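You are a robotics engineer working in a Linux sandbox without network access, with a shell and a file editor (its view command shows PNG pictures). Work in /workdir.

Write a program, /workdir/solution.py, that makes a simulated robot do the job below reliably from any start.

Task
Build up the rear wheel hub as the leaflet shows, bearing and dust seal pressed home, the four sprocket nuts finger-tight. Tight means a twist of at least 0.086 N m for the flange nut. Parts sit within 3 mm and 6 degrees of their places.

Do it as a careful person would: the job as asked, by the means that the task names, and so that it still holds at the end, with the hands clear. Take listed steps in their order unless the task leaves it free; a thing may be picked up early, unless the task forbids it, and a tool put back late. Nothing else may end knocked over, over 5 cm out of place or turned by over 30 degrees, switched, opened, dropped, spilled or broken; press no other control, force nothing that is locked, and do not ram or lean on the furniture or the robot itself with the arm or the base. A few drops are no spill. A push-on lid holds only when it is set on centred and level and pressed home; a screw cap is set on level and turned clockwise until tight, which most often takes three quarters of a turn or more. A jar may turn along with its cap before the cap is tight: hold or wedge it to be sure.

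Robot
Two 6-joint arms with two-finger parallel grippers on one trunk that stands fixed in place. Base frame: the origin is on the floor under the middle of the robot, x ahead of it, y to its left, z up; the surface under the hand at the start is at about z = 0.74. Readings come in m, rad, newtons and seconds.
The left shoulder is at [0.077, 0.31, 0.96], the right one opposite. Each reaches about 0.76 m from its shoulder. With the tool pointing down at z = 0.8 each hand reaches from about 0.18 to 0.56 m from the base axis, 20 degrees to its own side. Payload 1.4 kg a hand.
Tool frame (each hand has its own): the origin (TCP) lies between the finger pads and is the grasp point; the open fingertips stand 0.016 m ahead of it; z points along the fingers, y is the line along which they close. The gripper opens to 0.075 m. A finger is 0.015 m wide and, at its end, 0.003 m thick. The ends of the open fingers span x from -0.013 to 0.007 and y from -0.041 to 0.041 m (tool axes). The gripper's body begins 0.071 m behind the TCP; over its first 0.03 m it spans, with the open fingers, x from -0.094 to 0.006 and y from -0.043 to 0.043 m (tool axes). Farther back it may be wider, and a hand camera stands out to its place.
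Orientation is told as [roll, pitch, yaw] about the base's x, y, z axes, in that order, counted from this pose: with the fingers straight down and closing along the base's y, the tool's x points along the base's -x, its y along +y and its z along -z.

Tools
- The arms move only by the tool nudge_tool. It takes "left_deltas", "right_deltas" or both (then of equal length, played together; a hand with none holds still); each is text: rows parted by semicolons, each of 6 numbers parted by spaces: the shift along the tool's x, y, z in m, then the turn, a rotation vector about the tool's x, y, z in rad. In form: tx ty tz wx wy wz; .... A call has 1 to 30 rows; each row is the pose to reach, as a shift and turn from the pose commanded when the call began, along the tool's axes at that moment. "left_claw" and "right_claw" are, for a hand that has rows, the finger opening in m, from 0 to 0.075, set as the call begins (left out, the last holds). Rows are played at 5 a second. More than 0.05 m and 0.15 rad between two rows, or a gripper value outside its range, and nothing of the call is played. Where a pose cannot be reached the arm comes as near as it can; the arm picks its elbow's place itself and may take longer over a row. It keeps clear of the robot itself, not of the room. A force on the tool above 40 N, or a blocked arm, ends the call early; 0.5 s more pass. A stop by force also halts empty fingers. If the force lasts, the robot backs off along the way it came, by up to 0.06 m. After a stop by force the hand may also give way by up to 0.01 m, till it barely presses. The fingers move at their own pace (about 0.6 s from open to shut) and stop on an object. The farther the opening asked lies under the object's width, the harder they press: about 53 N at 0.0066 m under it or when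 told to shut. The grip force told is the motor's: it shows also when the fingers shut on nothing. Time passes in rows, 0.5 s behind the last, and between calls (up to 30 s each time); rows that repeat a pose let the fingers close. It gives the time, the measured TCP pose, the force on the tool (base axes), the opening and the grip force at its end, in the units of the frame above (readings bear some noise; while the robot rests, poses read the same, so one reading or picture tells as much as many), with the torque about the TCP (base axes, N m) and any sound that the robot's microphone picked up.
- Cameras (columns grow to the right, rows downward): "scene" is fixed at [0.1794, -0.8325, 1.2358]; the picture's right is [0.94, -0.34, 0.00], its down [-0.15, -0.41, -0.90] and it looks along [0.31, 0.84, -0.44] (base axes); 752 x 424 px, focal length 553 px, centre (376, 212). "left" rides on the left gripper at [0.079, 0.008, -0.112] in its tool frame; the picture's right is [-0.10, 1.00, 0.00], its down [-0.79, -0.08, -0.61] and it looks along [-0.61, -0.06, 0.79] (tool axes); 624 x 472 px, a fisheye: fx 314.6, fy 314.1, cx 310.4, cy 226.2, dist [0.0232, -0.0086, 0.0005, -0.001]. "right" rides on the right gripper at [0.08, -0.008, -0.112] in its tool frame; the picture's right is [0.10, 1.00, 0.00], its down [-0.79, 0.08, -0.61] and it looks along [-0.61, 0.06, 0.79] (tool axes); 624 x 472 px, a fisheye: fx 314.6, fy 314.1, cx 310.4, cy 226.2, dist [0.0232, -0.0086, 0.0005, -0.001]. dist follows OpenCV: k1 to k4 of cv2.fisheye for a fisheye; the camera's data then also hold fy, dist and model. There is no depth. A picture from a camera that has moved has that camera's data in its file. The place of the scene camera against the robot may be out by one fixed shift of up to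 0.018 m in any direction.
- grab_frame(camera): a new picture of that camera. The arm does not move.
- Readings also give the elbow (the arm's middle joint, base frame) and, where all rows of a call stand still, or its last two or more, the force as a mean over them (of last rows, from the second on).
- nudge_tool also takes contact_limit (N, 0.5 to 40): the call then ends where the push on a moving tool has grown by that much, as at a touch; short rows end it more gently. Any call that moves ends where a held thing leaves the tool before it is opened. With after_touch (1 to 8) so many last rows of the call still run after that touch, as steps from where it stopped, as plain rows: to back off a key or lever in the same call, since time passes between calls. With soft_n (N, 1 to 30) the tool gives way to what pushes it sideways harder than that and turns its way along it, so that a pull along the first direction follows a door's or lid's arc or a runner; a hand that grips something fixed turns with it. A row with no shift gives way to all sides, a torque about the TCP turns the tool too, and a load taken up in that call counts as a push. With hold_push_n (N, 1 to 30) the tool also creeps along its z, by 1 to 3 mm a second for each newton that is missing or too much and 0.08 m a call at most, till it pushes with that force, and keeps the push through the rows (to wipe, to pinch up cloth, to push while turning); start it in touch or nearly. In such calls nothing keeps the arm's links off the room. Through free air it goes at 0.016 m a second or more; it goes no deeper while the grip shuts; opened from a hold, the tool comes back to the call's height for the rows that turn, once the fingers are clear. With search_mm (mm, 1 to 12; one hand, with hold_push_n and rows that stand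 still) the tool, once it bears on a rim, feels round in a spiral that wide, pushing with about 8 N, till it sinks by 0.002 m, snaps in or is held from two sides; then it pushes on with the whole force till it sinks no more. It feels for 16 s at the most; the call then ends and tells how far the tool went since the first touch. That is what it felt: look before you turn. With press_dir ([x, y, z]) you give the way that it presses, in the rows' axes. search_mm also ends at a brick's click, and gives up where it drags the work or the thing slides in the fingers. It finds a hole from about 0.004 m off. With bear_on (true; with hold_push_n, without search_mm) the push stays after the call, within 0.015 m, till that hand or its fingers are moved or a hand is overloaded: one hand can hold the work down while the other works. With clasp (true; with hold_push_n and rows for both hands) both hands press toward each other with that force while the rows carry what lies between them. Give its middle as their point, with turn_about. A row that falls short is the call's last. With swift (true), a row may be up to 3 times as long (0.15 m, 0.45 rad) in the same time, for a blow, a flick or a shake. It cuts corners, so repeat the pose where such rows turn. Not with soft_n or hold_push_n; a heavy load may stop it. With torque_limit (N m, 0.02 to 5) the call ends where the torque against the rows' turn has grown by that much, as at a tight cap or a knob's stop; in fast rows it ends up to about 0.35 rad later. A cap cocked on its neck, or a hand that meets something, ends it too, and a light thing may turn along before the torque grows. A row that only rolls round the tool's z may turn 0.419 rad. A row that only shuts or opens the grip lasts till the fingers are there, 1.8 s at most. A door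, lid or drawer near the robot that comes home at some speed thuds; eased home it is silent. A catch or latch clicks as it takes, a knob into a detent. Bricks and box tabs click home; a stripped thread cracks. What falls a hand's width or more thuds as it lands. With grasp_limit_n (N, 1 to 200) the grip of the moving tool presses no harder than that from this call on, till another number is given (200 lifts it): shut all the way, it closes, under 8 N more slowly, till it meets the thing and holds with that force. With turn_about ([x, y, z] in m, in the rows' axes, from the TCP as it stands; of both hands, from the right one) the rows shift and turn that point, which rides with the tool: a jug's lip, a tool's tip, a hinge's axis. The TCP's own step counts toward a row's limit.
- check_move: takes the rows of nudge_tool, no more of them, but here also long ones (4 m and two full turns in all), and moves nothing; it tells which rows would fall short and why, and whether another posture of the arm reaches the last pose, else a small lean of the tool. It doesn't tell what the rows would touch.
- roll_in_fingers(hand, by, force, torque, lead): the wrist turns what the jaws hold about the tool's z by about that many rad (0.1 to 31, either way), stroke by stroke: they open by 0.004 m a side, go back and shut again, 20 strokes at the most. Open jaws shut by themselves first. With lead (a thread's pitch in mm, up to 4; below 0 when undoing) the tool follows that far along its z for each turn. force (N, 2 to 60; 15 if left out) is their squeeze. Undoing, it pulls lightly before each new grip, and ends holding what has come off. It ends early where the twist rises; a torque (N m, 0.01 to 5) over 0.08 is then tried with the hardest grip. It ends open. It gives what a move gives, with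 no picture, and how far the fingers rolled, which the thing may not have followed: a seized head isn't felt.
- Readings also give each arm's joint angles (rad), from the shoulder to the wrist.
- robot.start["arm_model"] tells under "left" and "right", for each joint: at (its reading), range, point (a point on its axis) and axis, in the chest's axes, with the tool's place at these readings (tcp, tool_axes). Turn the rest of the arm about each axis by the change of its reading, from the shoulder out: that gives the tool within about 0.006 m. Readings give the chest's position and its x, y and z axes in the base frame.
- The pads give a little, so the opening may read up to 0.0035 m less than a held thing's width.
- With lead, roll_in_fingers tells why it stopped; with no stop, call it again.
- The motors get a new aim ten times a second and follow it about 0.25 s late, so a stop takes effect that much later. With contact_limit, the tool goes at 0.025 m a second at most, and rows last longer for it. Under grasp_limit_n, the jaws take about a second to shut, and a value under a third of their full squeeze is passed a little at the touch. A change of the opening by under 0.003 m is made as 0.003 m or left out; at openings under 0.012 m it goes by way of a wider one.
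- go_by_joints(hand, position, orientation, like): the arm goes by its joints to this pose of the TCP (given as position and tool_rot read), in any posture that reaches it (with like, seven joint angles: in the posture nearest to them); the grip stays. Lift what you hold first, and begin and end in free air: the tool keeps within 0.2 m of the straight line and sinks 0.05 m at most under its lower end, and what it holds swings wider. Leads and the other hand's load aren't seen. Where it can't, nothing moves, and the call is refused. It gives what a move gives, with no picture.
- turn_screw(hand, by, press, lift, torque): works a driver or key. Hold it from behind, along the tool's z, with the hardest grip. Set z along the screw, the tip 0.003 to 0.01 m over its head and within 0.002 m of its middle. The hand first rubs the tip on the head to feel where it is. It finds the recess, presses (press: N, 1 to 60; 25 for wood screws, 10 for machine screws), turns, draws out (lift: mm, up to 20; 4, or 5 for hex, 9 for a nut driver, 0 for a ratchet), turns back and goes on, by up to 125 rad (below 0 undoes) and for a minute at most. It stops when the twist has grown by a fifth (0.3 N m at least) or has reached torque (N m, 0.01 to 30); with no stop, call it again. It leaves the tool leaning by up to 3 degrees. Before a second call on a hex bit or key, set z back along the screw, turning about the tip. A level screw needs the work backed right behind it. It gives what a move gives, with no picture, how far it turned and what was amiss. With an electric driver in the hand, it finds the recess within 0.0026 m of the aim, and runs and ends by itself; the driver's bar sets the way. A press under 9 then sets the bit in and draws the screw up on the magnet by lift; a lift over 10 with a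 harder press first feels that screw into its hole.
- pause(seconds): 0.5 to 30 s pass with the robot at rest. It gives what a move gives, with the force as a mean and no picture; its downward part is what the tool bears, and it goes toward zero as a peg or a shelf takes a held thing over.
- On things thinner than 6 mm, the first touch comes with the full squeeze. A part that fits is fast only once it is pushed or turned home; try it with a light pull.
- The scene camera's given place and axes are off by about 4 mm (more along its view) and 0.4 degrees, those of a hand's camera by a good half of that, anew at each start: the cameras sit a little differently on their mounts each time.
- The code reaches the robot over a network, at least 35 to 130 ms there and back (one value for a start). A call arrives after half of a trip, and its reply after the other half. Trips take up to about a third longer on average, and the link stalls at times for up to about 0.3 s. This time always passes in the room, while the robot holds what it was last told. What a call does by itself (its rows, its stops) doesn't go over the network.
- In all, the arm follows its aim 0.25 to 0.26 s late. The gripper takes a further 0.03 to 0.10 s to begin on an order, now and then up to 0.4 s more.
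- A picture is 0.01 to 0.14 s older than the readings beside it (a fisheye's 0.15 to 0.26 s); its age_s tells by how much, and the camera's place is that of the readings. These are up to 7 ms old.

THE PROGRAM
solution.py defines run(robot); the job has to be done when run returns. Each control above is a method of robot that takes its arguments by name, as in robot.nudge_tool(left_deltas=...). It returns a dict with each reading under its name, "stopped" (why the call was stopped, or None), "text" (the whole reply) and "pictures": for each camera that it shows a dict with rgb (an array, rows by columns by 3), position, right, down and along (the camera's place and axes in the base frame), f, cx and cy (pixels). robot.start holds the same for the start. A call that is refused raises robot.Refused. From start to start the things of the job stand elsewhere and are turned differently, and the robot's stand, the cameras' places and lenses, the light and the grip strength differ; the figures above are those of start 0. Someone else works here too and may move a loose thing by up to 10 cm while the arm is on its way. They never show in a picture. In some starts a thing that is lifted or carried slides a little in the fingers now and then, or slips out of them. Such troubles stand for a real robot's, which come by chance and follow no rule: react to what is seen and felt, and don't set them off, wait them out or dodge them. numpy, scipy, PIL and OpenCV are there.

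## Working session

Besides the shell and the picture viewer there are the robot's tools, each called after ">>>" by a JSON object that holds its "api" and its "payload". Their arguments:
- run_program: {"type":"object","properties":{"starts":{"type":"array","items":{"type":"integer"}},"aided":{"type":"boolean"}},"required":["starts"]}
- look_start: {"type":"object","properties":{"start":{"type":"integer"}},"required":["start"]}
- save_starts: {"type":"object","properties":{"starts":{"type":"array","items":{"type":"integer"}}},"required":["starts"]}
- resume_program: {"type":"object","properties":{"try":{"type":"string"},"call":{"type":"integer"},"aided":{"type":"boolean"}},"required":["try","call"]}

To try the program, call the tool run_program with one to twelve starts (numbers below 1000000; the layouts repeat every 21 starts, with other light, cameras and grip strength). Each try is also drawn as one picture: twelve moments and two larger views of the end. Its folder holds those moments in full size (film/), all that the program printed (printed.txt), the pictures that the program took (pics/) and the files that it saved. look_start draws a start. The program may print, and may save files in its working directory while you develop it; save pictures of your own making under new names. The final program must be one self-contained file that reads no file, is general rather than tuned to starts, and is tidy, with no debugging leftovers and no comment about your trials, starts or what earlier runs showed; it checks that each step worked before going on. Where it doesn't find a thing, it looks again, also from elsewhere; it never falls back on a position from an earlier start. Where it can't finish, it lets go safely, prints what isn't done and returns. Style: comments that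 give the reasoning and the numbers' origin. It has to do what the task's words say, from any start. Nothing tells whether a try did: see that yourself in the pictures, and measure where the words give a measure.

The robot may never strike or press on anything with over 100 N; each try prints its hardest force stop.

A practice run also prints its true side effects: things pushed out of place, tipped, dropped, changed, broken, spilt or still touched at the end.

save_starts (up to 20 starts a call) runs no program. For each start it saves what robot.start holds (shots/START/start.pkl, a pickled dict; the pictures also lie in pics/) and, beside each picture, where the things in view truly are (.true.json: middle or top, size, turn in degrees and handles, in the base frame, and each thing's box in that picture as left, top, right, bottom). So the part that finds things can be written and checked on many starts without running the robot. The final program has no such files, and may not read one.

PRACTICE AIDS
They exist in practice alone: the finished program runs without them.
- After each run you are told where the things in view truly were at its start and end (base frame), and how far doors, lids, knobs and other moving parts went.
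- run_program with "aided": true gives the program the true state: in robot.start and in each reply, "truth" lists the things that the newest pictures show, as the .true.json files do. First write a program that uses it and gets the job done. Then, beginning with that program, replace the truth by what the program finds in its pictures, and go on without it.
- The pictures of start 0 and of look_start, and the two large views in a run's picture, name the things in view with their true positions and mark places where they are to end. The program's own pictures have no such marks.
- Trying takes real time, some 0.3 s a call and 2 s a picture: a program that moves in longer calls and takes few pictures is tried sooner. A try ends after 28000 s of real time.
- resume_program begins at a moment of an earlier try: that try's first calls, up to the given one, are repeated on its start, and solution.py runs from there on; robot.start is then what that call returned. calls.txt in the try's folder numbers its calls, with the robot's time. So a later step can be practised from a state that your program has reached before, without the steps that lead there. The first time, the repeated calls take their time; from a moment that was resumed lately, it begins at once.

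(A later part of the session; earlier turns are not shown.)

```bash
cd /workdir
grep -n "seal" -A14 runs/038_start14/log.txt | sed -n '/fetch seal/,$p' | grep -v "find\|patch" | head -40 | cut -c1-150; echo; grep -v "find\|patch" runs/038_start4/log.txt | sed -n '/fetch tube/,/Setback/p' | cut -c1-150
```

```text
378:#913 t1847 fetch seal left lean 0.00 cost 0.42 [527.3 93.8] -> [376.7 -15.5]
379-#925 t1868 miss [-2.1 0.1 -1.1 0.2 0.2 -0.0]
380-#927 t1871 miss [-1.6 0.3 0.4 0.2 0.1 -0.3]
381-#929 t1874 grip w10.3 m 0.39 off [-2.4 1.4 0.1 0.8 0.5 -0.3]
382-#933 t1880   held m 0.81 slid [1.8 -1.3 1.4 -0.6 1.0 -0.4]
383-#933 t1880 gauge [0.7 0.5 55.7 -1.5 -0.3 -0.6] m 0.81 0.59 w10.6 TRUE-est [-0.3 -0.4 -0.7] h10
384-#935 t1883 gauge [0.2 -0.3 42.7 -0.0 0.3 0.1] m 0.79 0.60 w10.6 TRUE-est [0.5 0.4 0.3] h9
385-#938 t1886 gauge [1.5 0.4 36.9 -0.4 0.7 0.1] m 0.76 0.60 w10.6 TRUE-est [0.5 0.2 0.1] h9
386-#940 t1889 gauge [-1.4 -1.4 39.8 0.2 0.4 -0.3] m 0.76 0.64 w10.6 TRUE-est [-0.1 -0.3 0.2] h9
387-#942 t1891 gauge [1.3 1.0 46.9 -0.1 -0.2 0.0] m 0.79 0.60 w10.6 TRUE-est [-0.3 0.2 0.1] h9
388-#944 t1893 gauge [-0.4 -0.3 43.4 0.0 0.3 0.1] m 0.76 0.60 w10.6 TRUE-est [0.7 0.1 0.6] h8
389-#947 t1897 gauge [0.4 0.5 37.1 -0.4 0.1 0.1] m 0.66 0.60 w10.6 TRUE-est [0.7 -0.4 0.9] h8
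390-#949 t1899 gauge [0.2 0.0 40.3 -0.2 -0.1 -0.0] m 0.78 0.60 w10.6 TRUE-est [0.7 -0.1 0.7] h8
391-#952 t1902 gauge [0.2 -0.2 37.2 -0.4 -0.0 -0.0] m 0.75 0.61 w10.6 TRUE-est [0.9 -0.0 0.8] h8
392-#954 t1905 gauge [1.3 -0.5 43.7 0.0 -0.2 0.0] m 0.78 0.60 w10.6 TRUE-est [-0.1 0.0 0.3] h8
--
402:#975 t1930 >> Setback: the seal doesn't go in
405:#989 t1950 fetch seal left lean 0.00 cost 0.34 [460.2 138.6] -> [378.1 -14.3]
406-#999 t1963 miss [0.6 -0.8 0.5 0.1 -0.4 0.6]
407-#1001 t1965 grip w10.1 m 0.81 off [2.9 0.9 0.5 0.2 -0.5 0.8]
408-#1005 t1972 gauge [-1.9 -0.5 55.9 0.7 0.2 -0.3] m 0.79 0.59 w10.1 TRUE-est [-0.2 0.6 0.1] h8
409-#1007 t1974 gauge [0.1 1.0 42.5 0.0 0.3 0.1] m 0.85 0.57 w10.1 TRUE-est [0.8 0.8 0.5] h8
410-#1009 t1977 gauge [0.9 -0.9 45.4 -0.5 -0.5 0.1] m 0.78 0.58 w10.1 TRUE-est [-0.5 0.6 -0.4] h9
411-#1011 t1979 gauge [0.1 -0.3 44.8 -0.0 0.2 0.1] m 0.82 0.57 w10.1 TRUE-est [-0.5 1.3 0.2] h8
412-#1014 t1982 gauge [0.8 -1.0 36.1 -0.5 -0.0 0.0] m 0.82 0.62 w10.1 TRUE-est [-0.5 1.0 0.8] h9
413-#1016 t1985 gauge [0.1 -0.3 43.4 0.0 0.2 -0.3] m 0.81 0.62 w10.1 TRUE-est [-0.0 1.2 0.6] h9
414-#1019 t1988 gauge [0.1 -0.3 36.1 0.2 0.3 -0.1] m 0.82 0.61 w10.1 TRUE-est [-0.0 0.9 0.9] h9
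415-#1021 t1991 gauge [-0.4 0.7 41.4 0.5 0.2 0.2] m 0.86 0.56 w10.1 TRUE-est [0.1 1.0 0.6] h8
416-#1023 t1993 gauge [-0.9 0.6 41.2 0.2 -0.2 0.1] m 0.87 0.56 w10.1 TRUE-est [0.4 1.2 0.8] h8
417-#1025 t1996 gauge [1.0 -0.3 43.8 -0.2 -0.2 0.1] m 0.82 0.61 w9.9 TRUE-est [-0.7 1.0 0.1] h9
418-#1027 t1998 gauge [0.3 -2.1 44.4 -0.2 -0.3 -0.2] m 0.81 0.63 w9.9 TRUE-est [-2.6 2.1 -1.4] h9
419-#1029 t2000 gauge [-0.6 0.8 43.3 0.1 0.5 -0.0] m 0.81 0.60 w9.9 TRUE-est [-0.8 1.3 0.7] h9
--
437:#1067 t2045 >> Setback: the seal doesn't go in
440:#1081 t2065 fetch seal left lean 0.00 cost 0.34 [458.6 179.2] -> [377.8 -14.3]
441-#1091 t2078 miss [0.1 -0.1 0.8 -0.1 -0.0 0.1]
442-#1093 t2081 grip w10.8 m 0.79 off [3.0 0.8 0.9 -0.1 -0.6 0.2]
443-#1097 t2088 gauge [-0.4 -0.1 57.0 -0.2 -0.3 -0.4] m 0.83 0.58 w10.6 TRUE-est [-0.1 1.2 -0.0] h9
444-#1099 t2090 gauge [-1.4 0.9 40.4 0.6 0.8 -0.0] m 0.70 0.57 w10.3 TRUE-est [0.3 -0.0 -0.4] h9
445-#1101 t2093 gauge [-0.1 -0.1 41.6 0.1 0.1 0.0] m 0.84 0.58 w10.3 TRUE-est [0.7 0.8 0.4] h8

#93 t197 fetch tube right lean 0.00 cost 0.01 [480.8 -419.9] -> [438.1 -155.3]
#103 t210 sight tube m 0.59 moved [-0.0 0.5 0.9 0.0 0.0 3.2] z 0.9
#103 t210 miss [0.3 0.3 0.5 -0.1 -0.4 3.2]
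#105 t212 grip w17.7 m 0.69 off [0.5 0.1 0.6 0.1 -0.7 3.1]
#109 t220 gauge [0.4 1.0 75.2 0.4 0.1 -0.1] m 0.60 0.78 w17.7 TRUE-est [-1.5 0.0 0.8] h35
#111 t222   held m 0.48 slid [-0.0 -0.1 0.0 0.0 -0.1 -0.0]
#111 t222 gauge [-1.2 5.2 57.3 0.4 0.1 -0.2] m 0.48 0.77 w17.7 TRUE-est [-1.2 0.1 0.6] h35
#114 t225 gauge [-1.7 4.9 49.0 0.0 0.0 -0.2] m 0.59 0.74 w17.7 TRUE-est [-0.6 0.4 1.0] h35
#114 t225 touch -0.6784
#116 t228 gauge [0.1 -0.3 53.6 -0.0 0.1 0.2] m 0.57 0.73 w17.7 TRUE-est [-1.1 0.3 0.4] h35
#119 t231 gauge [0.7 -0.1 37.6 0.0 -0.0 0.2] m 0.59 0.72 w17.7 TRUE-est [-0.7 0.1 0.4] h35
#124 t236 height tube 3.4 tilt 2.0 m 0.66 TRUE-est [0.2 0.0 -3.4] h34
#129 t243 press 3 False [1.1 0.8 -1.6 -0.2 -0.2 0.0]
#130 t244 press 6 False [1.2 0.5 -1.8 -0.2 -0.2 0.0]
#132 t245 tips -1.299
#137 t250 height tube 3.2 tilt 1.7 m 0.60 TRUE-est [0.2 0.1 -3.2] h34
#142 t258 press 3 False [0.8 -0.2 -1.4 -0.1 -0.0 -0.0]
#143 t259 press 6 False [0.6 -0.4 -1.9 -0.1 -0.0 -0.0]
#145 t260 tips -1.245
#150 t265 height tube 3.1 tilt 1.8 m 0.65 TRUE-est [0.2 0.1 -3.1] h34
#155 t272 press 3 False [0.0 -0.1 -1.0 -0.1 -0.1 0.0]
#156 t274 press 6 False [0.1 0.2 -1.4 -0.2 0.0 0.1]
#158 t275 tips -1.124
#163 t280 height tube 3.3 tilt 1.8 m 0.64 TRUE-est [0.2 0.1 -3.3] h34
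#163 t280 >> Setback: the tube doesn't sit right, and has to come out again
#164 t281 fetch tube right lean 0.00 cost 0.01 [438.8 -155.5] -> [438.9 -155.5]
#171 t288 sight tube m 0.41 moved [-2.5 0.3 0.9 0.0 0.0 -0.1] z 20.4
#173 t290 sight tube m 0.39 moved [0.0 0.0 0.9 0.0 0.0 -0.0] z 20.4
#175 t292 sight tube m 0.43 moved [-0.6 -0.2 0.8 0.0 0.0 -0.1] z 20.3
#175 t292 miss [-0.9 0.0 -21.4 -0.1 0.1 -0.3]
#177 t294 sight tube m 0.44 moved [-0.4 0.1 0.9 0.0 0.0 -0.0] z 20.4
#177 t294 miss [-1.1 -0.0 -21.1 -0.2 0.5 -0.1]
#179 t296 sight tube m 0.46 moved [-0.2 0.1 0.9 0.0 0.0 -0.1] z 20.4
#179 t296 miss [-1.2 -0.1 -20.8 -0.2 0.5 -0.1]
#181 t298 sight tube m 0.46 moved [0.0 0.1 1.0 0.0 0.0 -0.2] z 20.5
#181 t298 miss [-1.1 -0.1 -20.9 -0.1 0.2 -0.3]
#181 t298 >> Setback: the fingers don't get round the tube
#182 t300 fetch tube right lean 0.00 cost 0.01 [435.1 -154.9] -> [438.7 -155.6]
#189 t307 sight tube m 0.40 moved [0.8 -0.1 1.1 0.0 0.0 -0.0] z 20.6
#191 t309 sight tube m 0.42 moved [0.4 -0.6 0.5 0.0 0.0 -0.2] z 20.1
#193 t311 sight tube m 0.42 moved [-0.9 0.2 0.7 0.0 0.0 -0.1] z 20.2
#193 t311 miss [-0.6 -2.4 -21.1 -0.9 -0.1 -0.2]
#195 t313 sight tube m 0.44 moved [0.1 0.1 0.9 0.0 0.0 -0.1] z 20.4
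#195 t313 miss [-0.6 -2.7 -20.7 -1.2 0.3 -0.3]
#197 t315 sight tube m 0.42 moved [0.2 -0.0 1.0 0.0 0.0 -0.2] z 20.5
#197 t315 miss [-0.6 -2.7 -20.7 -0.9 -0.0 -0.4]
#199 t317 sight tube m 0.41 moved [0.0 -0.2 1.0 0.0 0.0 -0.2] z 20.5
#199 t317 miss [-0.6 -2.7 -20.6 -0.7 -0.1 -0.4]
#199 t317 >> Setback: the fingers don't get round the tube
#200 t319 fetch tube right lean 0.00 cost 0.01 [435.7 -155.5] -> [438.3 -154.7]
#207 t325 sight tube m 0.41 moved [0.5 0.5 1.0 0.0 0.0 -0.3] z 20.5
#209 t328 sight tube m 0.38 moved [0.0 0.0 1.0 0.0 0.0 -0.0] z 20.5
#211 t330 sight tube m 0.41 moved [-0.7 -0.1 0.8 0.0 0.0 -0.0] z 20.3
#211 t330 miss [0.9 1.3 -21.2 0.2 -0.3 -0.3]
#213 t332 sight tube m 0.44 moved [-0.1 0.0 0.9 0.0 0.0 -0.1] z 20.4
#213 t332 miss [0.9 1.3 -20.9 0.1 -0.1 -0.4]
#215 t334 sight tube m 0.46 moved [0.3 -0.1 1.0 0.0 0.0 -0.3] z 20.5
#215 t334 miss [0.8 1.2 -21.0 0.2 -0.1 -0.4]
#217 t336 sight tube m 0.44 moved [-0.2 0.2 0.9 0.0 0.0 -0.2] z 20.4
#217 t336 miss [0.8 1.2 -21.1 0.0 -0.2 -0.6]
#217 t336 >> Setback: the fingers don't get round the tube
#218 t337 fetch tube right lean 0.00 cost 0.01 [435.4 -155.0] -> [438.4 -154.6]
#225 t344 sight tube m 0.40 moved [0.7 0.1 1.0 0.0 0.0 -0.0] z 20.5
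#227 t346 sight tube m 0.38 moved [0.0 0.0 1.0 0.0 0.0 0.0] z 20.5
#229 t348 sight tube m 0.44 moved [-0.0 -0.7 0.8 0.0 0.0 0.2] z 20.3
#229 t348 miss [-0.5 -1.4 -21.2 -0.0 -0.1 0.2]
#231 t350 sight tube m 0.44 moved [-0.3 -0.0 0.8 0.0 0.0 0.2] z 20.3
#231 t350 miss [-0.4 -1.4 -21.2 -0.1 0.1 0.1]
#233 t353 sight tube m 0.43 moved [-0.1 0.2 1.0 0.0 0.0 -0.5] z 20.5
#233 t353 miss [-0.4 -1.4 -21.2 -0.0 0.2 -0.5]
#235 t355 sight tube m 0.46 moved [-0.0 -0.4 0.9 0.0 0.0 0.1] z 20.4
#235 t355 miss [-0.6 -1.4 -21.0 -0.1 0.1 0.2]
#235 t355 >> Setback: the fingers don't get round the tube
#236 t356 fetch tube right lean 0.00 cost 0.01 [435.7 -155.8] -> [438.1 -154.0]
#243 t363 sight tube m 0.43 moved [0.5 0.7 0.8 0.0 0.0 -0.0] z 20.3
#245 t365 sight tube m 0.38 moved [0.0 0.0 0.8 0.0 0.0 -0.0] z 20.3
#247 t367 sight tube m 0.42 moved [-0.6 0.1 0.7 0.0 0.0 -0.3] z 20.2
#247 t367 miss [-1.7 0.8 -21.2 0.4 0.4 -0.3]
#249 t369 sight tube m 0.41 moved [-0.2 0.0 0.9 0.0 0.0 -0.0] z 20.4
#249 t369 miss [-1.8 0.7 -21.1 0.1 0.4 -0.2]
#251 t372 sight tube m 0.43 moved [-0.3 0.4 0.8 0.0 0.0 -0.3] z 20.3
#251 t372 miss [-1.9 0.7 -21.1 0.2 0.6 -0.4]
#253 t374 sight tube m 0.43 moved [0.2 -0.0 0.9 0.0 0.0 -0.4] z 20.4
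#253 t374 miss [-2.0 0.7 -21.0 0.2 0.6 -0.5]
#253 t374 >> Setback: the fingers don't get round the tube
#254 t375 fetch tube right lean 0.00 cost 0.01 [435.2 -154.7] -> [438.4 -154.0]
#261 t382 sight tube m 0.40 moved [0.0 0.0 0.9 0.0 0.0 0.0] z 20.4
#261 t382 >> Setback: the tube isn't where it was
```

```bash
cd /workdir; for s in 2 3 13; do echo "== $s"; grep -v "find\|patch\|CHECK\|miss" runs/038_start$s/log.txt | sed -n '/Done: carrier/,/Done: sprocket/p' | head -24 | cut -c1-140; done; echo; grep -h "sprocket.*lean" runs/03[58]_start*/log.txt | cut -d' ' -f3- | cut -c1-90 | sort | uniq | head -30
```

```text
== 2
#473 t744 >> Done: carrier
#474 t745 fetch sprocket right lean 0.00 cost 0.65 [648.8 -301.2] -> [411.8 -87.8]
#481 t756 sight sprocket m 0.82 moved [3.4 0.6 0.8 -0.1 -0.2 0.1] z 9.3
#481 t756 >> Setback: the sprocket has to be taken another way
#482 t757 fetch sprocket right lean 0.42 cost 0.70 [652.3 -300.6] -> [410.6 -86.1]
#489 t768 sight sprocket m 0.84 moved [-4.4 -1.2 -0.6 -0.2 0.5 -0.0] z 8.7
#497 t776 grip w46.8 m 0.88 off [-1.1 1.0 -0.9 0.3 0.1 0.2]
#498 t779   said: stopped in row 6 (right hand): the held thing left the tool; the commanded pose is now the measured one
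#498 t779 >> Setback: the sprocket slipped out of the fingers
#504 t786 fetch sprocket right lean 0.42 cost 0.70 [653.9 -293.5] -> [411.8 -86.5]
#518 t804 grip w47.1 m 0.85 off [-0.7 0.4 -0.0 0.1 0.1 -0.2]
#519 t806   said: stopped in row 6 (right hand): the held thing left the tool; the commanded pose is now the measured one
#519 t806 >> Setback: the sprocket slipped out of the fingers
#525 t813 fetch sprocket right lean 0.49 cost 0.78 [658.8 -287.5] -> [411.7 -86.7]
#537 t829 grip w46.1 m 0.88 off [0.0 -0.3 -0.2 -0.3 -0.0 1.1]
#541 t838   held m 0.90 slid [-0.5 -0.5 -1.2 -2.0 0.6 0.5]
#541 t838 gauge [2.9 -0.3 56.7 -1.0 1.9 0.8] m 0.90 0.56 w45.9 TRUE-est [-0.8 -0.7 -5.7] h11
#543 t840   base m 0.40 [0.5 -3.6 1.2 -2.8 -0.3 -0.3]
#543 t840 gauge [0.6 0.8 44.4 1.4 -2.3 0.4] m 0.88 0.40 w45.9 TRUE-est [-0.7 -4.3 -3.4] h9
#545 t842 gauge [2.3 -0.0 40.7 -0.3 2.0 -0.8] m 0.87 0.58 w45.9 TRUE-est [-1.7 -4.9 0.3] h12
#547 t844 gauge [2.8 -0.6 50.8 -0.5 0.2 0.4] m 0.89 0.59 w45.9 TRUE-est [-2.8 -5.8 -1.8] h7
#549 t847 gauge [-0.9 0.5 41.7 0.6 0.4 0.3] m 0.88 0.55 w45.9 TRUE-est [-2.2 -4.9 2.3] h8
#551 t849 gauge [0.6 0.3 50.8 -0.0 0.2 -0.5] m 0.85 0.55 w45.9 TRUE-est [-2.8 -5.2 -1.8] h7
#553 t851 gauge [-0.5 0.3 42.7 -0.1 -0.0 -0.1] m 0.88 0.58 w45.9 TRUE-est [-2.4 -5.3 3.3] h6
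== 3
#607 t959 >> Done: carrier
#608 t961 fetch sprocket right lean 0.49 cost 0.81 [670.4 -239.3] -> [457.6 -171.3]
#621 t978 grip w47.8 m 0.86 off [0.4 -0.1 0.6 0.1 -0.0 0.3]
#625 t986   held m 0.80 slid [-0.8 -0.3 -1.7 1.3 0.9 -0.2]
#625 t986 gauge [-0.8 0.4 51.3 1.7 0.4 -0.2] m 0.80 0.72 w47.5 TRUE-est [0.3 -0.5 -2.3] h11
#627 t989   held m 0.72 slid [-1.7 -1.0 -4.0 3.6 1.0 -1.1]
#627 t989 gauge [-3.4 -0.5 43.6 2.9 1.0 -1.2] m 0.72 0.58 w47.0 TRUE-est [2.0 0.3 -4.5] h14
#628 t991   said: stopped in row 3 (right hand): the held thing left the tool; the commanded pose is now the measured one
#628 t991 >> Setback: the sprocket slipped out of the fingers
#638 t1006 sight nut m 0.32 moved [0.0 0.0 0.0 0.0 -0.0 0.0] z 0.0
#644 t1017 identify nut [535.0 -250.0] -> 1 [-1. 21. -5.] [0.39, 0.54, 0.36] TRUE ('[-7.0 2.0 0.0]', 0, 'h12')
#702 t1136 sight nut m 0.50 moved [-4.2 -3.0 -0.2 0.0 0.0 22.6] z -0.2
#706 t1145 sight nut m 0.43 moved [-6.1 -10.8 -0.2 0.0 0.0 -3.7] z -0.2
#706 t1145 >> Setback: no sprocket is to be found
#764 t1264 sight nut m 0.57 moved [6.9 12.3 0.4 0.0 0.0 26.6] z 0.4
#768 t1273 sight nut m 0.39 moved [0.0 0.0 0.4 0.0 0.0 0.0] z 0.4
#768 t1273 >> Setback: no sprocket is to be found
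#830 t1400 sight nut m 0.51 moved [-5.9 -8.5 0.0 0.0 0.0 -11.2] z 0.0
#830 t1400 >> Setback: no sprocket is to be found
#888 t1517 sight nut m 0.54 moved [7.0 10.4 0.5 0.0 0.0 19.8] z 0.5
#892 t1525 sight nut m 0.45 moved [-6.9 -10.0 -0.1 0.0 0.0 -15.9] z -0.1
#892 t1525 >> Setback: no sprocket is to be found
#950 t1644 sight nut m 0.56 moved [7.1 10.1 0.5 0.0 0.0 19.9] z 0.5
#954 t1653 sight nut m 0.40 moved [0.0 0.0 0.5 0.0 0.0 0.0] z 0.5
== 13
#776 t1157 >> Done: carrier
#777 t1158 ferry sprocket right lean 0.70 cost 2.03 [701.7 -189.0] -> [480.0 -520.0]
#787 t1172 grip w47.3 m 0.90 off [-0.5 0.6 -0.9 -0.0 0.1 -0.0]
#788 t1174   said: stopped in row 7 (right hand): the held thing left the tool; the commanded pose is now the measured one
#788 t1174 >> Setback: the sprocket slipped out of the fingers
#792 t1179 ferry sprocket right lean 0.70 cost 2.06 [703.7 -178.8] -> [480.0 -520.0]
#805 t1196 grip w47.5 m 0.91 off [-0.1 -0.3 -0.2 0.4 -0.0 -0.6]
#806 t1199   said: stopped in row 8 (right hand): the held thing left the tool; the commanded pose is now the measured one
#806 t1199 >> Setback: the sprocket slipped out of the fingers
#810 t1204 ferry sprocket right lean 0.70 cost 2.06 [706.3 -185.8] -> [480.0 -520.0]
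#821 t1218 grip w47.8 m 0.91 off [-0.4 -0.4 0.9 -0.2 0.2 -0.3]
#822 t1221   said: stopped in row 8 (right hand): the held thing left the tool; the commanded pose is now the measured one
#822 t1221 >> Setback: the sprocket slipped out of the fingers
#826 t1226 ferry sprocket right lean 0.70 cost 2.07 [710.2 -190.3] -> [480.0 -520.0]
#837 t1241 grip w45.8 m 0.89 off [-1.8 0.8 -0.0 0.1 -0.1 2.4]
#839 t1248   said: stopped in row 21 (right hand): the held thing left the tool; the commanded pose is now the measured one
#839 t1248 >> Setback: the sprocket slipped out of the fingers
#843 t1253 fetch sprocket right lean 0.00 cost 0.25 [483.9 -505.8] -> [458.5 -212.7]
#857 t1274 grip w48.0 m 0.89 off [0.3 -0.2 -0.2 0.3 0.2 0.7]
#861 t1281 gauge [3.4 1.4 53.0 -0.1 -0.2 0.1] m 0.83 0.70 w48.0 TRUE-est [-0.0 0.3 -1.0] h8
#863 t1284 gauge [-1.2 -1.3 43.6 0.3 -0.4 -0.2] m 0.81 0.75 w48.0 TRUE-est [-0.3 0.4 -0.6] h8
#865 t1286 gauge [-0.8 -0.4 47.5 0.4 -0.4 -0.3] m 0.84 0.77 w48.0 TRUE-est [0.4 -0.1 -0.5] h7
#867 t1288 gauge [-1.9 0.5 44.5 -0.2 0.1 -0.2] m 0.81 0.73 w48.0 TRUE-est [-0.2 0.3 -0.5] h8
#869 t1291 gauge [-0.9 -0.8 46.4 0.1 -0.1 0.0] m 0.83 0.77 w48.0 TRUE-est [-0.5 0.4 -0.4] h7

ferry sprocket right lean 0.70 cost 2.03 [701.7 -189.0] -> [480.0 -520.0]
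ferry sprocket right lean 0.70 cost 2.06 [703.7 -178.8] -> [480.0 -520.0]
ferry sprocket right lean 0.70 cost 2.06 [706.3 -185.8] -> [480.0 -520.0]
ferry sprocket right lean 0.70 cost 2.07 [710.2 -190.3] -> [480.0 -520.0]
fetch sprocket right lean 0.00 cost 0.25 [483.9 -505.8] -> [458.5 -212.7]
fetch sprocket right lean 0.00 cost 0.26 [560.1 -224.7] -> [365.4 -31.0]
fetch sprocket right lean 0.00 cost 0.27 [576.7 -280.8] -> [370.8 -24.8]
fetch sprocket right lean 0.00 cost 0.28 [596.8 -285.0] -> [378.1 -19.1]
fetch sprocket right lean 0.00 cost 0.30 [551.6 -227.7] -> [376.4 -21.3]
fetch sprocket right lean 0.00 cost 0.31 [605.5 -266.2] -> [378.2 -34.3]
fetch sprocket right lean 0.00 cost 0.34 [592.5 -229.0] -> [377.2 -33.9]
fetch sprocket right lean 0.00 cost 0.37 [582.9 -159.3] -> [386.2 -52.4]
fetch sprocket right lean 0.00 cost 0.42 [610.8 -180.9] -> [381.0 -37.9]
fetch sprocket right lean 0.00 cost 0.65 [648.8 -301.2] -> [411.8 -87.8]
fetch sprocket right lean 0.42 cost 0.70 [652.3 -300.6] -> [410.6 -86.1]
fetch sprocket right lean 0.42 cost 0.70 [653.9 -293.5] -> [411.8 -86.5]
fetch sprocket right lean 0.49 cost 0.78 [658.8 -287.5] -> [411.7 -86.7]
fetch sprocket right lean 0.49 cost 0.81 [670.4 -239.3] -> [457.6 -171.3]
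fetch sprocket right lean 0.56 cost 0.91 [671.3 -326.8] -> [443.6 -129.7]
```

```bash
cd /workdir; grep -v "find\|patch\|CHECK\|miss" runs/038_start13/log.txt | grep -B22 -m1 "damper doesn't go" | cut -c1-120;  grep -v "find\|patch\|CHECK\|miss" runs/038_start13/log.txt | grep -B7 -A3 -m1 "force on the tool" | cut -c1-150; echo; grep -v "find\|patch\|CHECK\|miss" runs/038_start3/log.txt | grep -B4 -A2 "hub isn't" | cut -c1-120; grep -v "find\|patch\|CHECK\|miss" runs/038_start3/log.txt | grep -B25 "bearing doesn't go" | cut -c1-120
```

```text
#353 t564   held m 0.47 slid [0.2 -0.7 0.2 -1.4 -0.9 -0.4]
#353 t564 gauge [-0.8 -1.0 67.0 -1.8 0.3 -0.1] m 0.47 0.67 w31.4 TRUE-est [0.0 0.3 -2.9] h26
#355 t567   held m 0.51 slid [-0.1 -0.2 -0.1 -0.5 0.2 -0.0]
#355 t567 gauge [0.3 0.6 66.5 -0.3 0.6 0.4] m 0.51 0.69 w31.4 TRUE-est [0.2 -0.4 -1.4] h24
#357 t569   held m 0.53 slid [-0.0 -0.3 -0.1 -0.4 0.2 0.1]
#357 t569 gauge [-0.9 -0.8 66.2 -0.1 0.6 -0.6] m 0.53 0.68 w31.4 TRUE-est [0.4 0.1 -1.1] h24
#359 t572 gauge [-0.7 1.3 66.2 0.3 0.4 -0.4] m 0.58 0.69 w31.4 TRUE-est [0.9 0.3 -1.2] h24
#361 t574 gauge [0.9 0.4 66.3 0.0 -0.3 0.0] m 0.57 0.68 w31.4 TRUE-est [0.1 -0.1 -1.3] h24
#364 t578 gauge [1.8 -0.2 59.0 -0.4 -0.3 0.2] m 0.61 0.68 w31.4 TRUE-est [-0.2 -0.2 -0.9] h25
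#366 t580 gauge [0.1 -1.1 69.0 -0.0 -0.3 -0.2] m 0.59 0.68 w31.4 TRUE-est [-0.2 0.1 -1.0] h24
#368 t583 gauge [-0.2 0.5 67.3 -0.0 0.2 -0.2] m 0.65 0.68 w31.4 TRUE-est [0.3 0.0 -1.2] h24
#371 t586 gauge [0.9 0.1 57.7 -1.3 -0.5 0.1] m 0.60 0.68 w31.4 TRUE-est [0.1 0.6 -2.6] h27
#373 t589   held m 0.53 slid [0.2 -0.3 0.0 -0.7 -0.5 -0.2]
#373 t589 gauge [-1.5 -0.9 66.1 -1.0 0.2 0.2] m 0.53 0.69 w31.4 TRUE-est [0.4 -0.0 -2.1] h26
#375 t592   held m 0.49 slid [0.2 0.1 -0.1 -0.2 -0.6 -0.5]
#375 t592 gauge [1.1 -1.0 68.0 -0.5 -0.3 -0.6] m 0.49 0.69 w31.4 TRUE-est [-0.3 0.2 -1.0] h24
#377 t594   held m 0.52 slid [0.2 -0.1 -0.1 -0.1 -0.3 0.0]
#377 t594 gauge [0.9 -0.6 68.1 -0.3 -0.3 -0.1] m 0.52 0.70 w31.4 TRUE-est [0.2 -0.1 -1.1] h24
#379 t596   held m 0.51 slid [0.1 -0.2 -0.2 0.1 -0.1 0.3]
#379 t596 gauge [-0.7 0.2 66.2 0.1 -0.2 0.2] m 0.51 0.70 w31.4 TRUE-est [-0.1 0.5 -0.2] h23
#382 t600   held m 0.52 slid [0.2 -0.0 -0.2 0.0 -0.1 -0.1]
#382 t600 gauge [1.2 -0.6 58.7 -0.2 -0.8 -0.0] m 0.52 0.69 w31.4 TRUE-est [0.0 0.4 0.4] h23
#382 t600 >> Setback: the damper doesn't go in
#612 t918 gauge [0.9 -0.5 66.8 -0.1 0.1 -0.1] m 0.74 0.70 w31.7 TRUE-est [-2.1 0.9 2.0] h23
#614 t921 gauge [-0.1 0.5 67.3 -0.1 -0.0 0.4] m 0.73 0.68 w31.7 TRUE-est [-2.4 1.7 2.5] h22
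#617 t925 gauge [-1.5 2.0 55.5 -0.8 0.2 -0.2] m 0.74 0.71 w31.7 TRUE-est [-2.8 1.2 2.3] h23
#627 t940 press 3 False [4.5 -0.5 18.9 -0.0 -2.0 -0.0]
#628 t942 press 6 False [3.8 -0.6 17.8 -0.0 -1.9 -0.0]
#630 t943   base m 0.67 [0.8 -0.2 -0.3 0.3 -0.2 2.2]
#630 t943 tips 19.2
#639 t954   said: stopped in row 7 (right hand): the force on the tool passed its limit at 40 N (the readings are from after the stop); the commanded 
#639 t954 >> Setback: stopped in row 7 (right hand): the force on the tool passed its limit at 40 N (the readings are from after the stop); the comman
#644 t958   base m 0.79 [-0.0 0.5 0.7 0.1 -0.1 1.8]
#649 t965 press 3 False [0.1 -0.6 -0.7 -0.1 -0.3 -0.1]

#57 t111 ferry carrier right lean 0.00 cost 0.36 [472.8 -155.2] -> [500.0 -460.0]
#67 t152 grip w51.6 m 0.79 off [-0.1 0.5 0.2 -0.3 0.2 -0.4]
#76 t168 drag hub left lean 0.70 cost 0.78 [654.9 54.5] -> [455.5 -180.3]
#81 t179 sight hub m 0.26 moved [0.0 0.0 0.0 0.0 0.0 0.0] z 0.0
#81 t179 >> Setback: the hub isn't where it was
#88 t207 site [ 0.46  -0.175] 5.681 [ 0.645 -0.006]
#88 t207 drag hub right lean 0.77 cost 0.81 [645.5 -6.1] -> [454.8 -179.7]
#176 t340 grip w35.4 m 0.66 off [0.1 0.2 3.2 0.2 0.3 0.3]
#180 t347 gauge [-2.5 -3.2 70.2 -0.8 0.6 -0.3] m 0.66 0.76 w35.4 TRUE-est [-0.5 0.1 0.8] h12
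#182 t350 gauge [-2.3 5.1 68.9 0.3 -0.1 -0.1] m 0.66 0.75 w35.4 TRUE-est [-0.2 0.2 0.1] h13
#185 t353 gauge [-1.8 5.6 61.5 0.3 -0.0 -0.0] m 0.66 0.75 w35.4 TRUE-est [-1.0 0.0 0.5] h13
#185 t353 touch -0.02872
#187 t355 gauge [0.6 0.7 65.9 0.1 0.1 0.1] m 0.67 0.76 w35.4 TRUE-est [-0.7 0.3 0.1] h13
#189 t358 gauge [0.1 0.1 67.4 -0.0 0.1 -0.0] m 0.68 0.76 w35.4 TRUE-est [-1.0 -0.3 0.6] h13
#192 t361 gauge [0.5 2.0 60.9 0.1 -0.2 0.1] m 0.60 0.76 w35.4 TRUE-est [-1.1 0.1 0.1] h13
#194 t364 gauge [0.8 0.7 67.2 0.3 -0.1 -0.1] m 0.65 0.77 w35.4 TRUE-est [-0.2 -0.5 -0.2] h14
#196 t366 gauge [-2.5 -0.8 65.8 -0.1 0.5 0.2] m 0.67 0.77 w35.4 TRUE-est [-0.7 -0.1 0.2] h13
#198 t368 gauge [-0.2 -0.2 65.9 -0.0 0.5 -0.0] m 0.67 0.76 w35.4 TRUE-est [-0.9 0.0 0.1] h13
#201 t372 gauge [0.7 1.0 60.7 0.1 0.3 0.0] m 0.59 0.75 w35.4 TRUE-est [-0.3 0.3 0.3] h13
#203 t374 gauge [0.7 0.1 67.5 -0.1 -0.3 -0.0] m 0.65 0.76 w35.4 TRUE-est [-0.8 0.2 -0.5] h14
#205 t377 gauge [-2.0 -0.8 65.6 -0.4 0.3 0.0] m 0.68 0.76 w35.4 TRUE-est [-0.9 0.3 0.4] h13
#207 t379 gauge [-1.0 -0.1 66.7 -0.2 0.1 0.2] m 0.65 0.78 w35.4 TRUE-est [-0.1 -0.1 0.3] h13
#209 t382 gauge [0.1 -0.2 65.6 0.0 -0.1 -0.2] m 0.65 0.77 w35.4 TRUE-est [0.2 0.3 0.4] h13
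#212 t385 gauge [2.0 1.9 60.7 0.2 -0.7 -0.1] m 0.62 0.77 w35.4 TRUE-est [-0.6 0.0 -0.7] h14
#214 t388 gauge [-0.0 -0.3 66.4 0.3 0.1 0.1] m 0.65 0.77 w35.4 TRUE-est [-0.5 -0.0 -0.4] h14
#217 t391 gauge [1.5 1.4 61.8 0.4 -0.2 0.1] m 0.65 0.75 w35.4 TRUE-est [-0.6 -0.2 0.2] h13
#219 t393 gauge [-2.1 -1.0 66.0 -0.3 0.5 0.1] m 0.68 0.77 w35.4 TRUE-est [-1.0 0.1 0.0] h13
#221 t396 gauge [-0.3 -0.2 67.4 0.0 -0.0 0.0] m 0.69 0.77 w35.4 TRUE-est [-0.9 -0.1 0.6] h13
#224 t399 gauge [2.8 2.5 61.0 0.5 -0.4 0.1] m 0.69 0.76 w35.4 TRUE-est [-0.8 0.2 0.0] h13
#226 t402 gauge [1.0 -0.1 66.0 0.1 -0.1 -0.3] m 0.68 0.77 w35.4 TRUE-est [-0.6 -0.1 -0.0] h13
#228 t404 gauge [-0.0 0.0 66.7 -0.1 -0.1 -0.1] m 0.70 0.77 w35.4 TRUE-est [-0.6 -0.5 0.3] h13
#231 t407 gauge [1.6 1.2 61.8 0.2 -0.3 -0.1] m 0.64 0.76 w35.4 TRUE-est [-0.7 -0.1 0.2] h13
#231 t407 >> Setback: the bearing doesn't go in
```

```bash
cd /workdir; wc -l src/*; ls dev runs | head -100
```

```text
    94 src/a_geometry.py
   167 src/b_shapes.py
   173 src/c_view.py
   198 src/d_arm.py
   317 src/e_bench.py
   285 src/f_hand.py
   608 src/g_job.py
  1842 total
dev:
base.py
benches.pkl
cal.py
cal_arm.py
cal_arm2.py
cal_arm3.py
cal_car.py
cal_dam.py
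cal_fing.py
cal_hub.py
cfg.txt
col.py
dims.py
dry.py
dryall.sh
e2.py
e3.py
e4.py
e5.py
ed.py
far.py
log.py
mk.sh
mkbench.py
off.py
plotlay.py
t20.py
t21.py
t3.py
t30.py
t31.py
t32.py
t33.py
t4.py
t5.py
t6.py
t7.py
t8.py
t9.py
t_col.py
t_det.py
t_det2.py
x1.py
x10.py
x11.py
x12.py
x13.py
x14.py
x2.py
x3.py
x4.py
x5.py
x6.py
x7.py
x8.py
x9.py
xlib.py
xman.py
xnut.py
y1.py
y2.py
y3.py

runs:
002_start1
003_start0
004_start0
005_start0
006_start0
007_start1
007_start14
007_start7
008_start1
008_start7
008_start9
009_start5
010_start0
010_start14
011_start14
012_start19
013_start19
014_start19
015_start19
016_start19
017_start19
018_start19
019_start19
020_start19
021_start19
022_start19
023_start19
024_start19
025_start19
026_start19
027_start19
028_start0
028_start1
028_start13
028_start19
```

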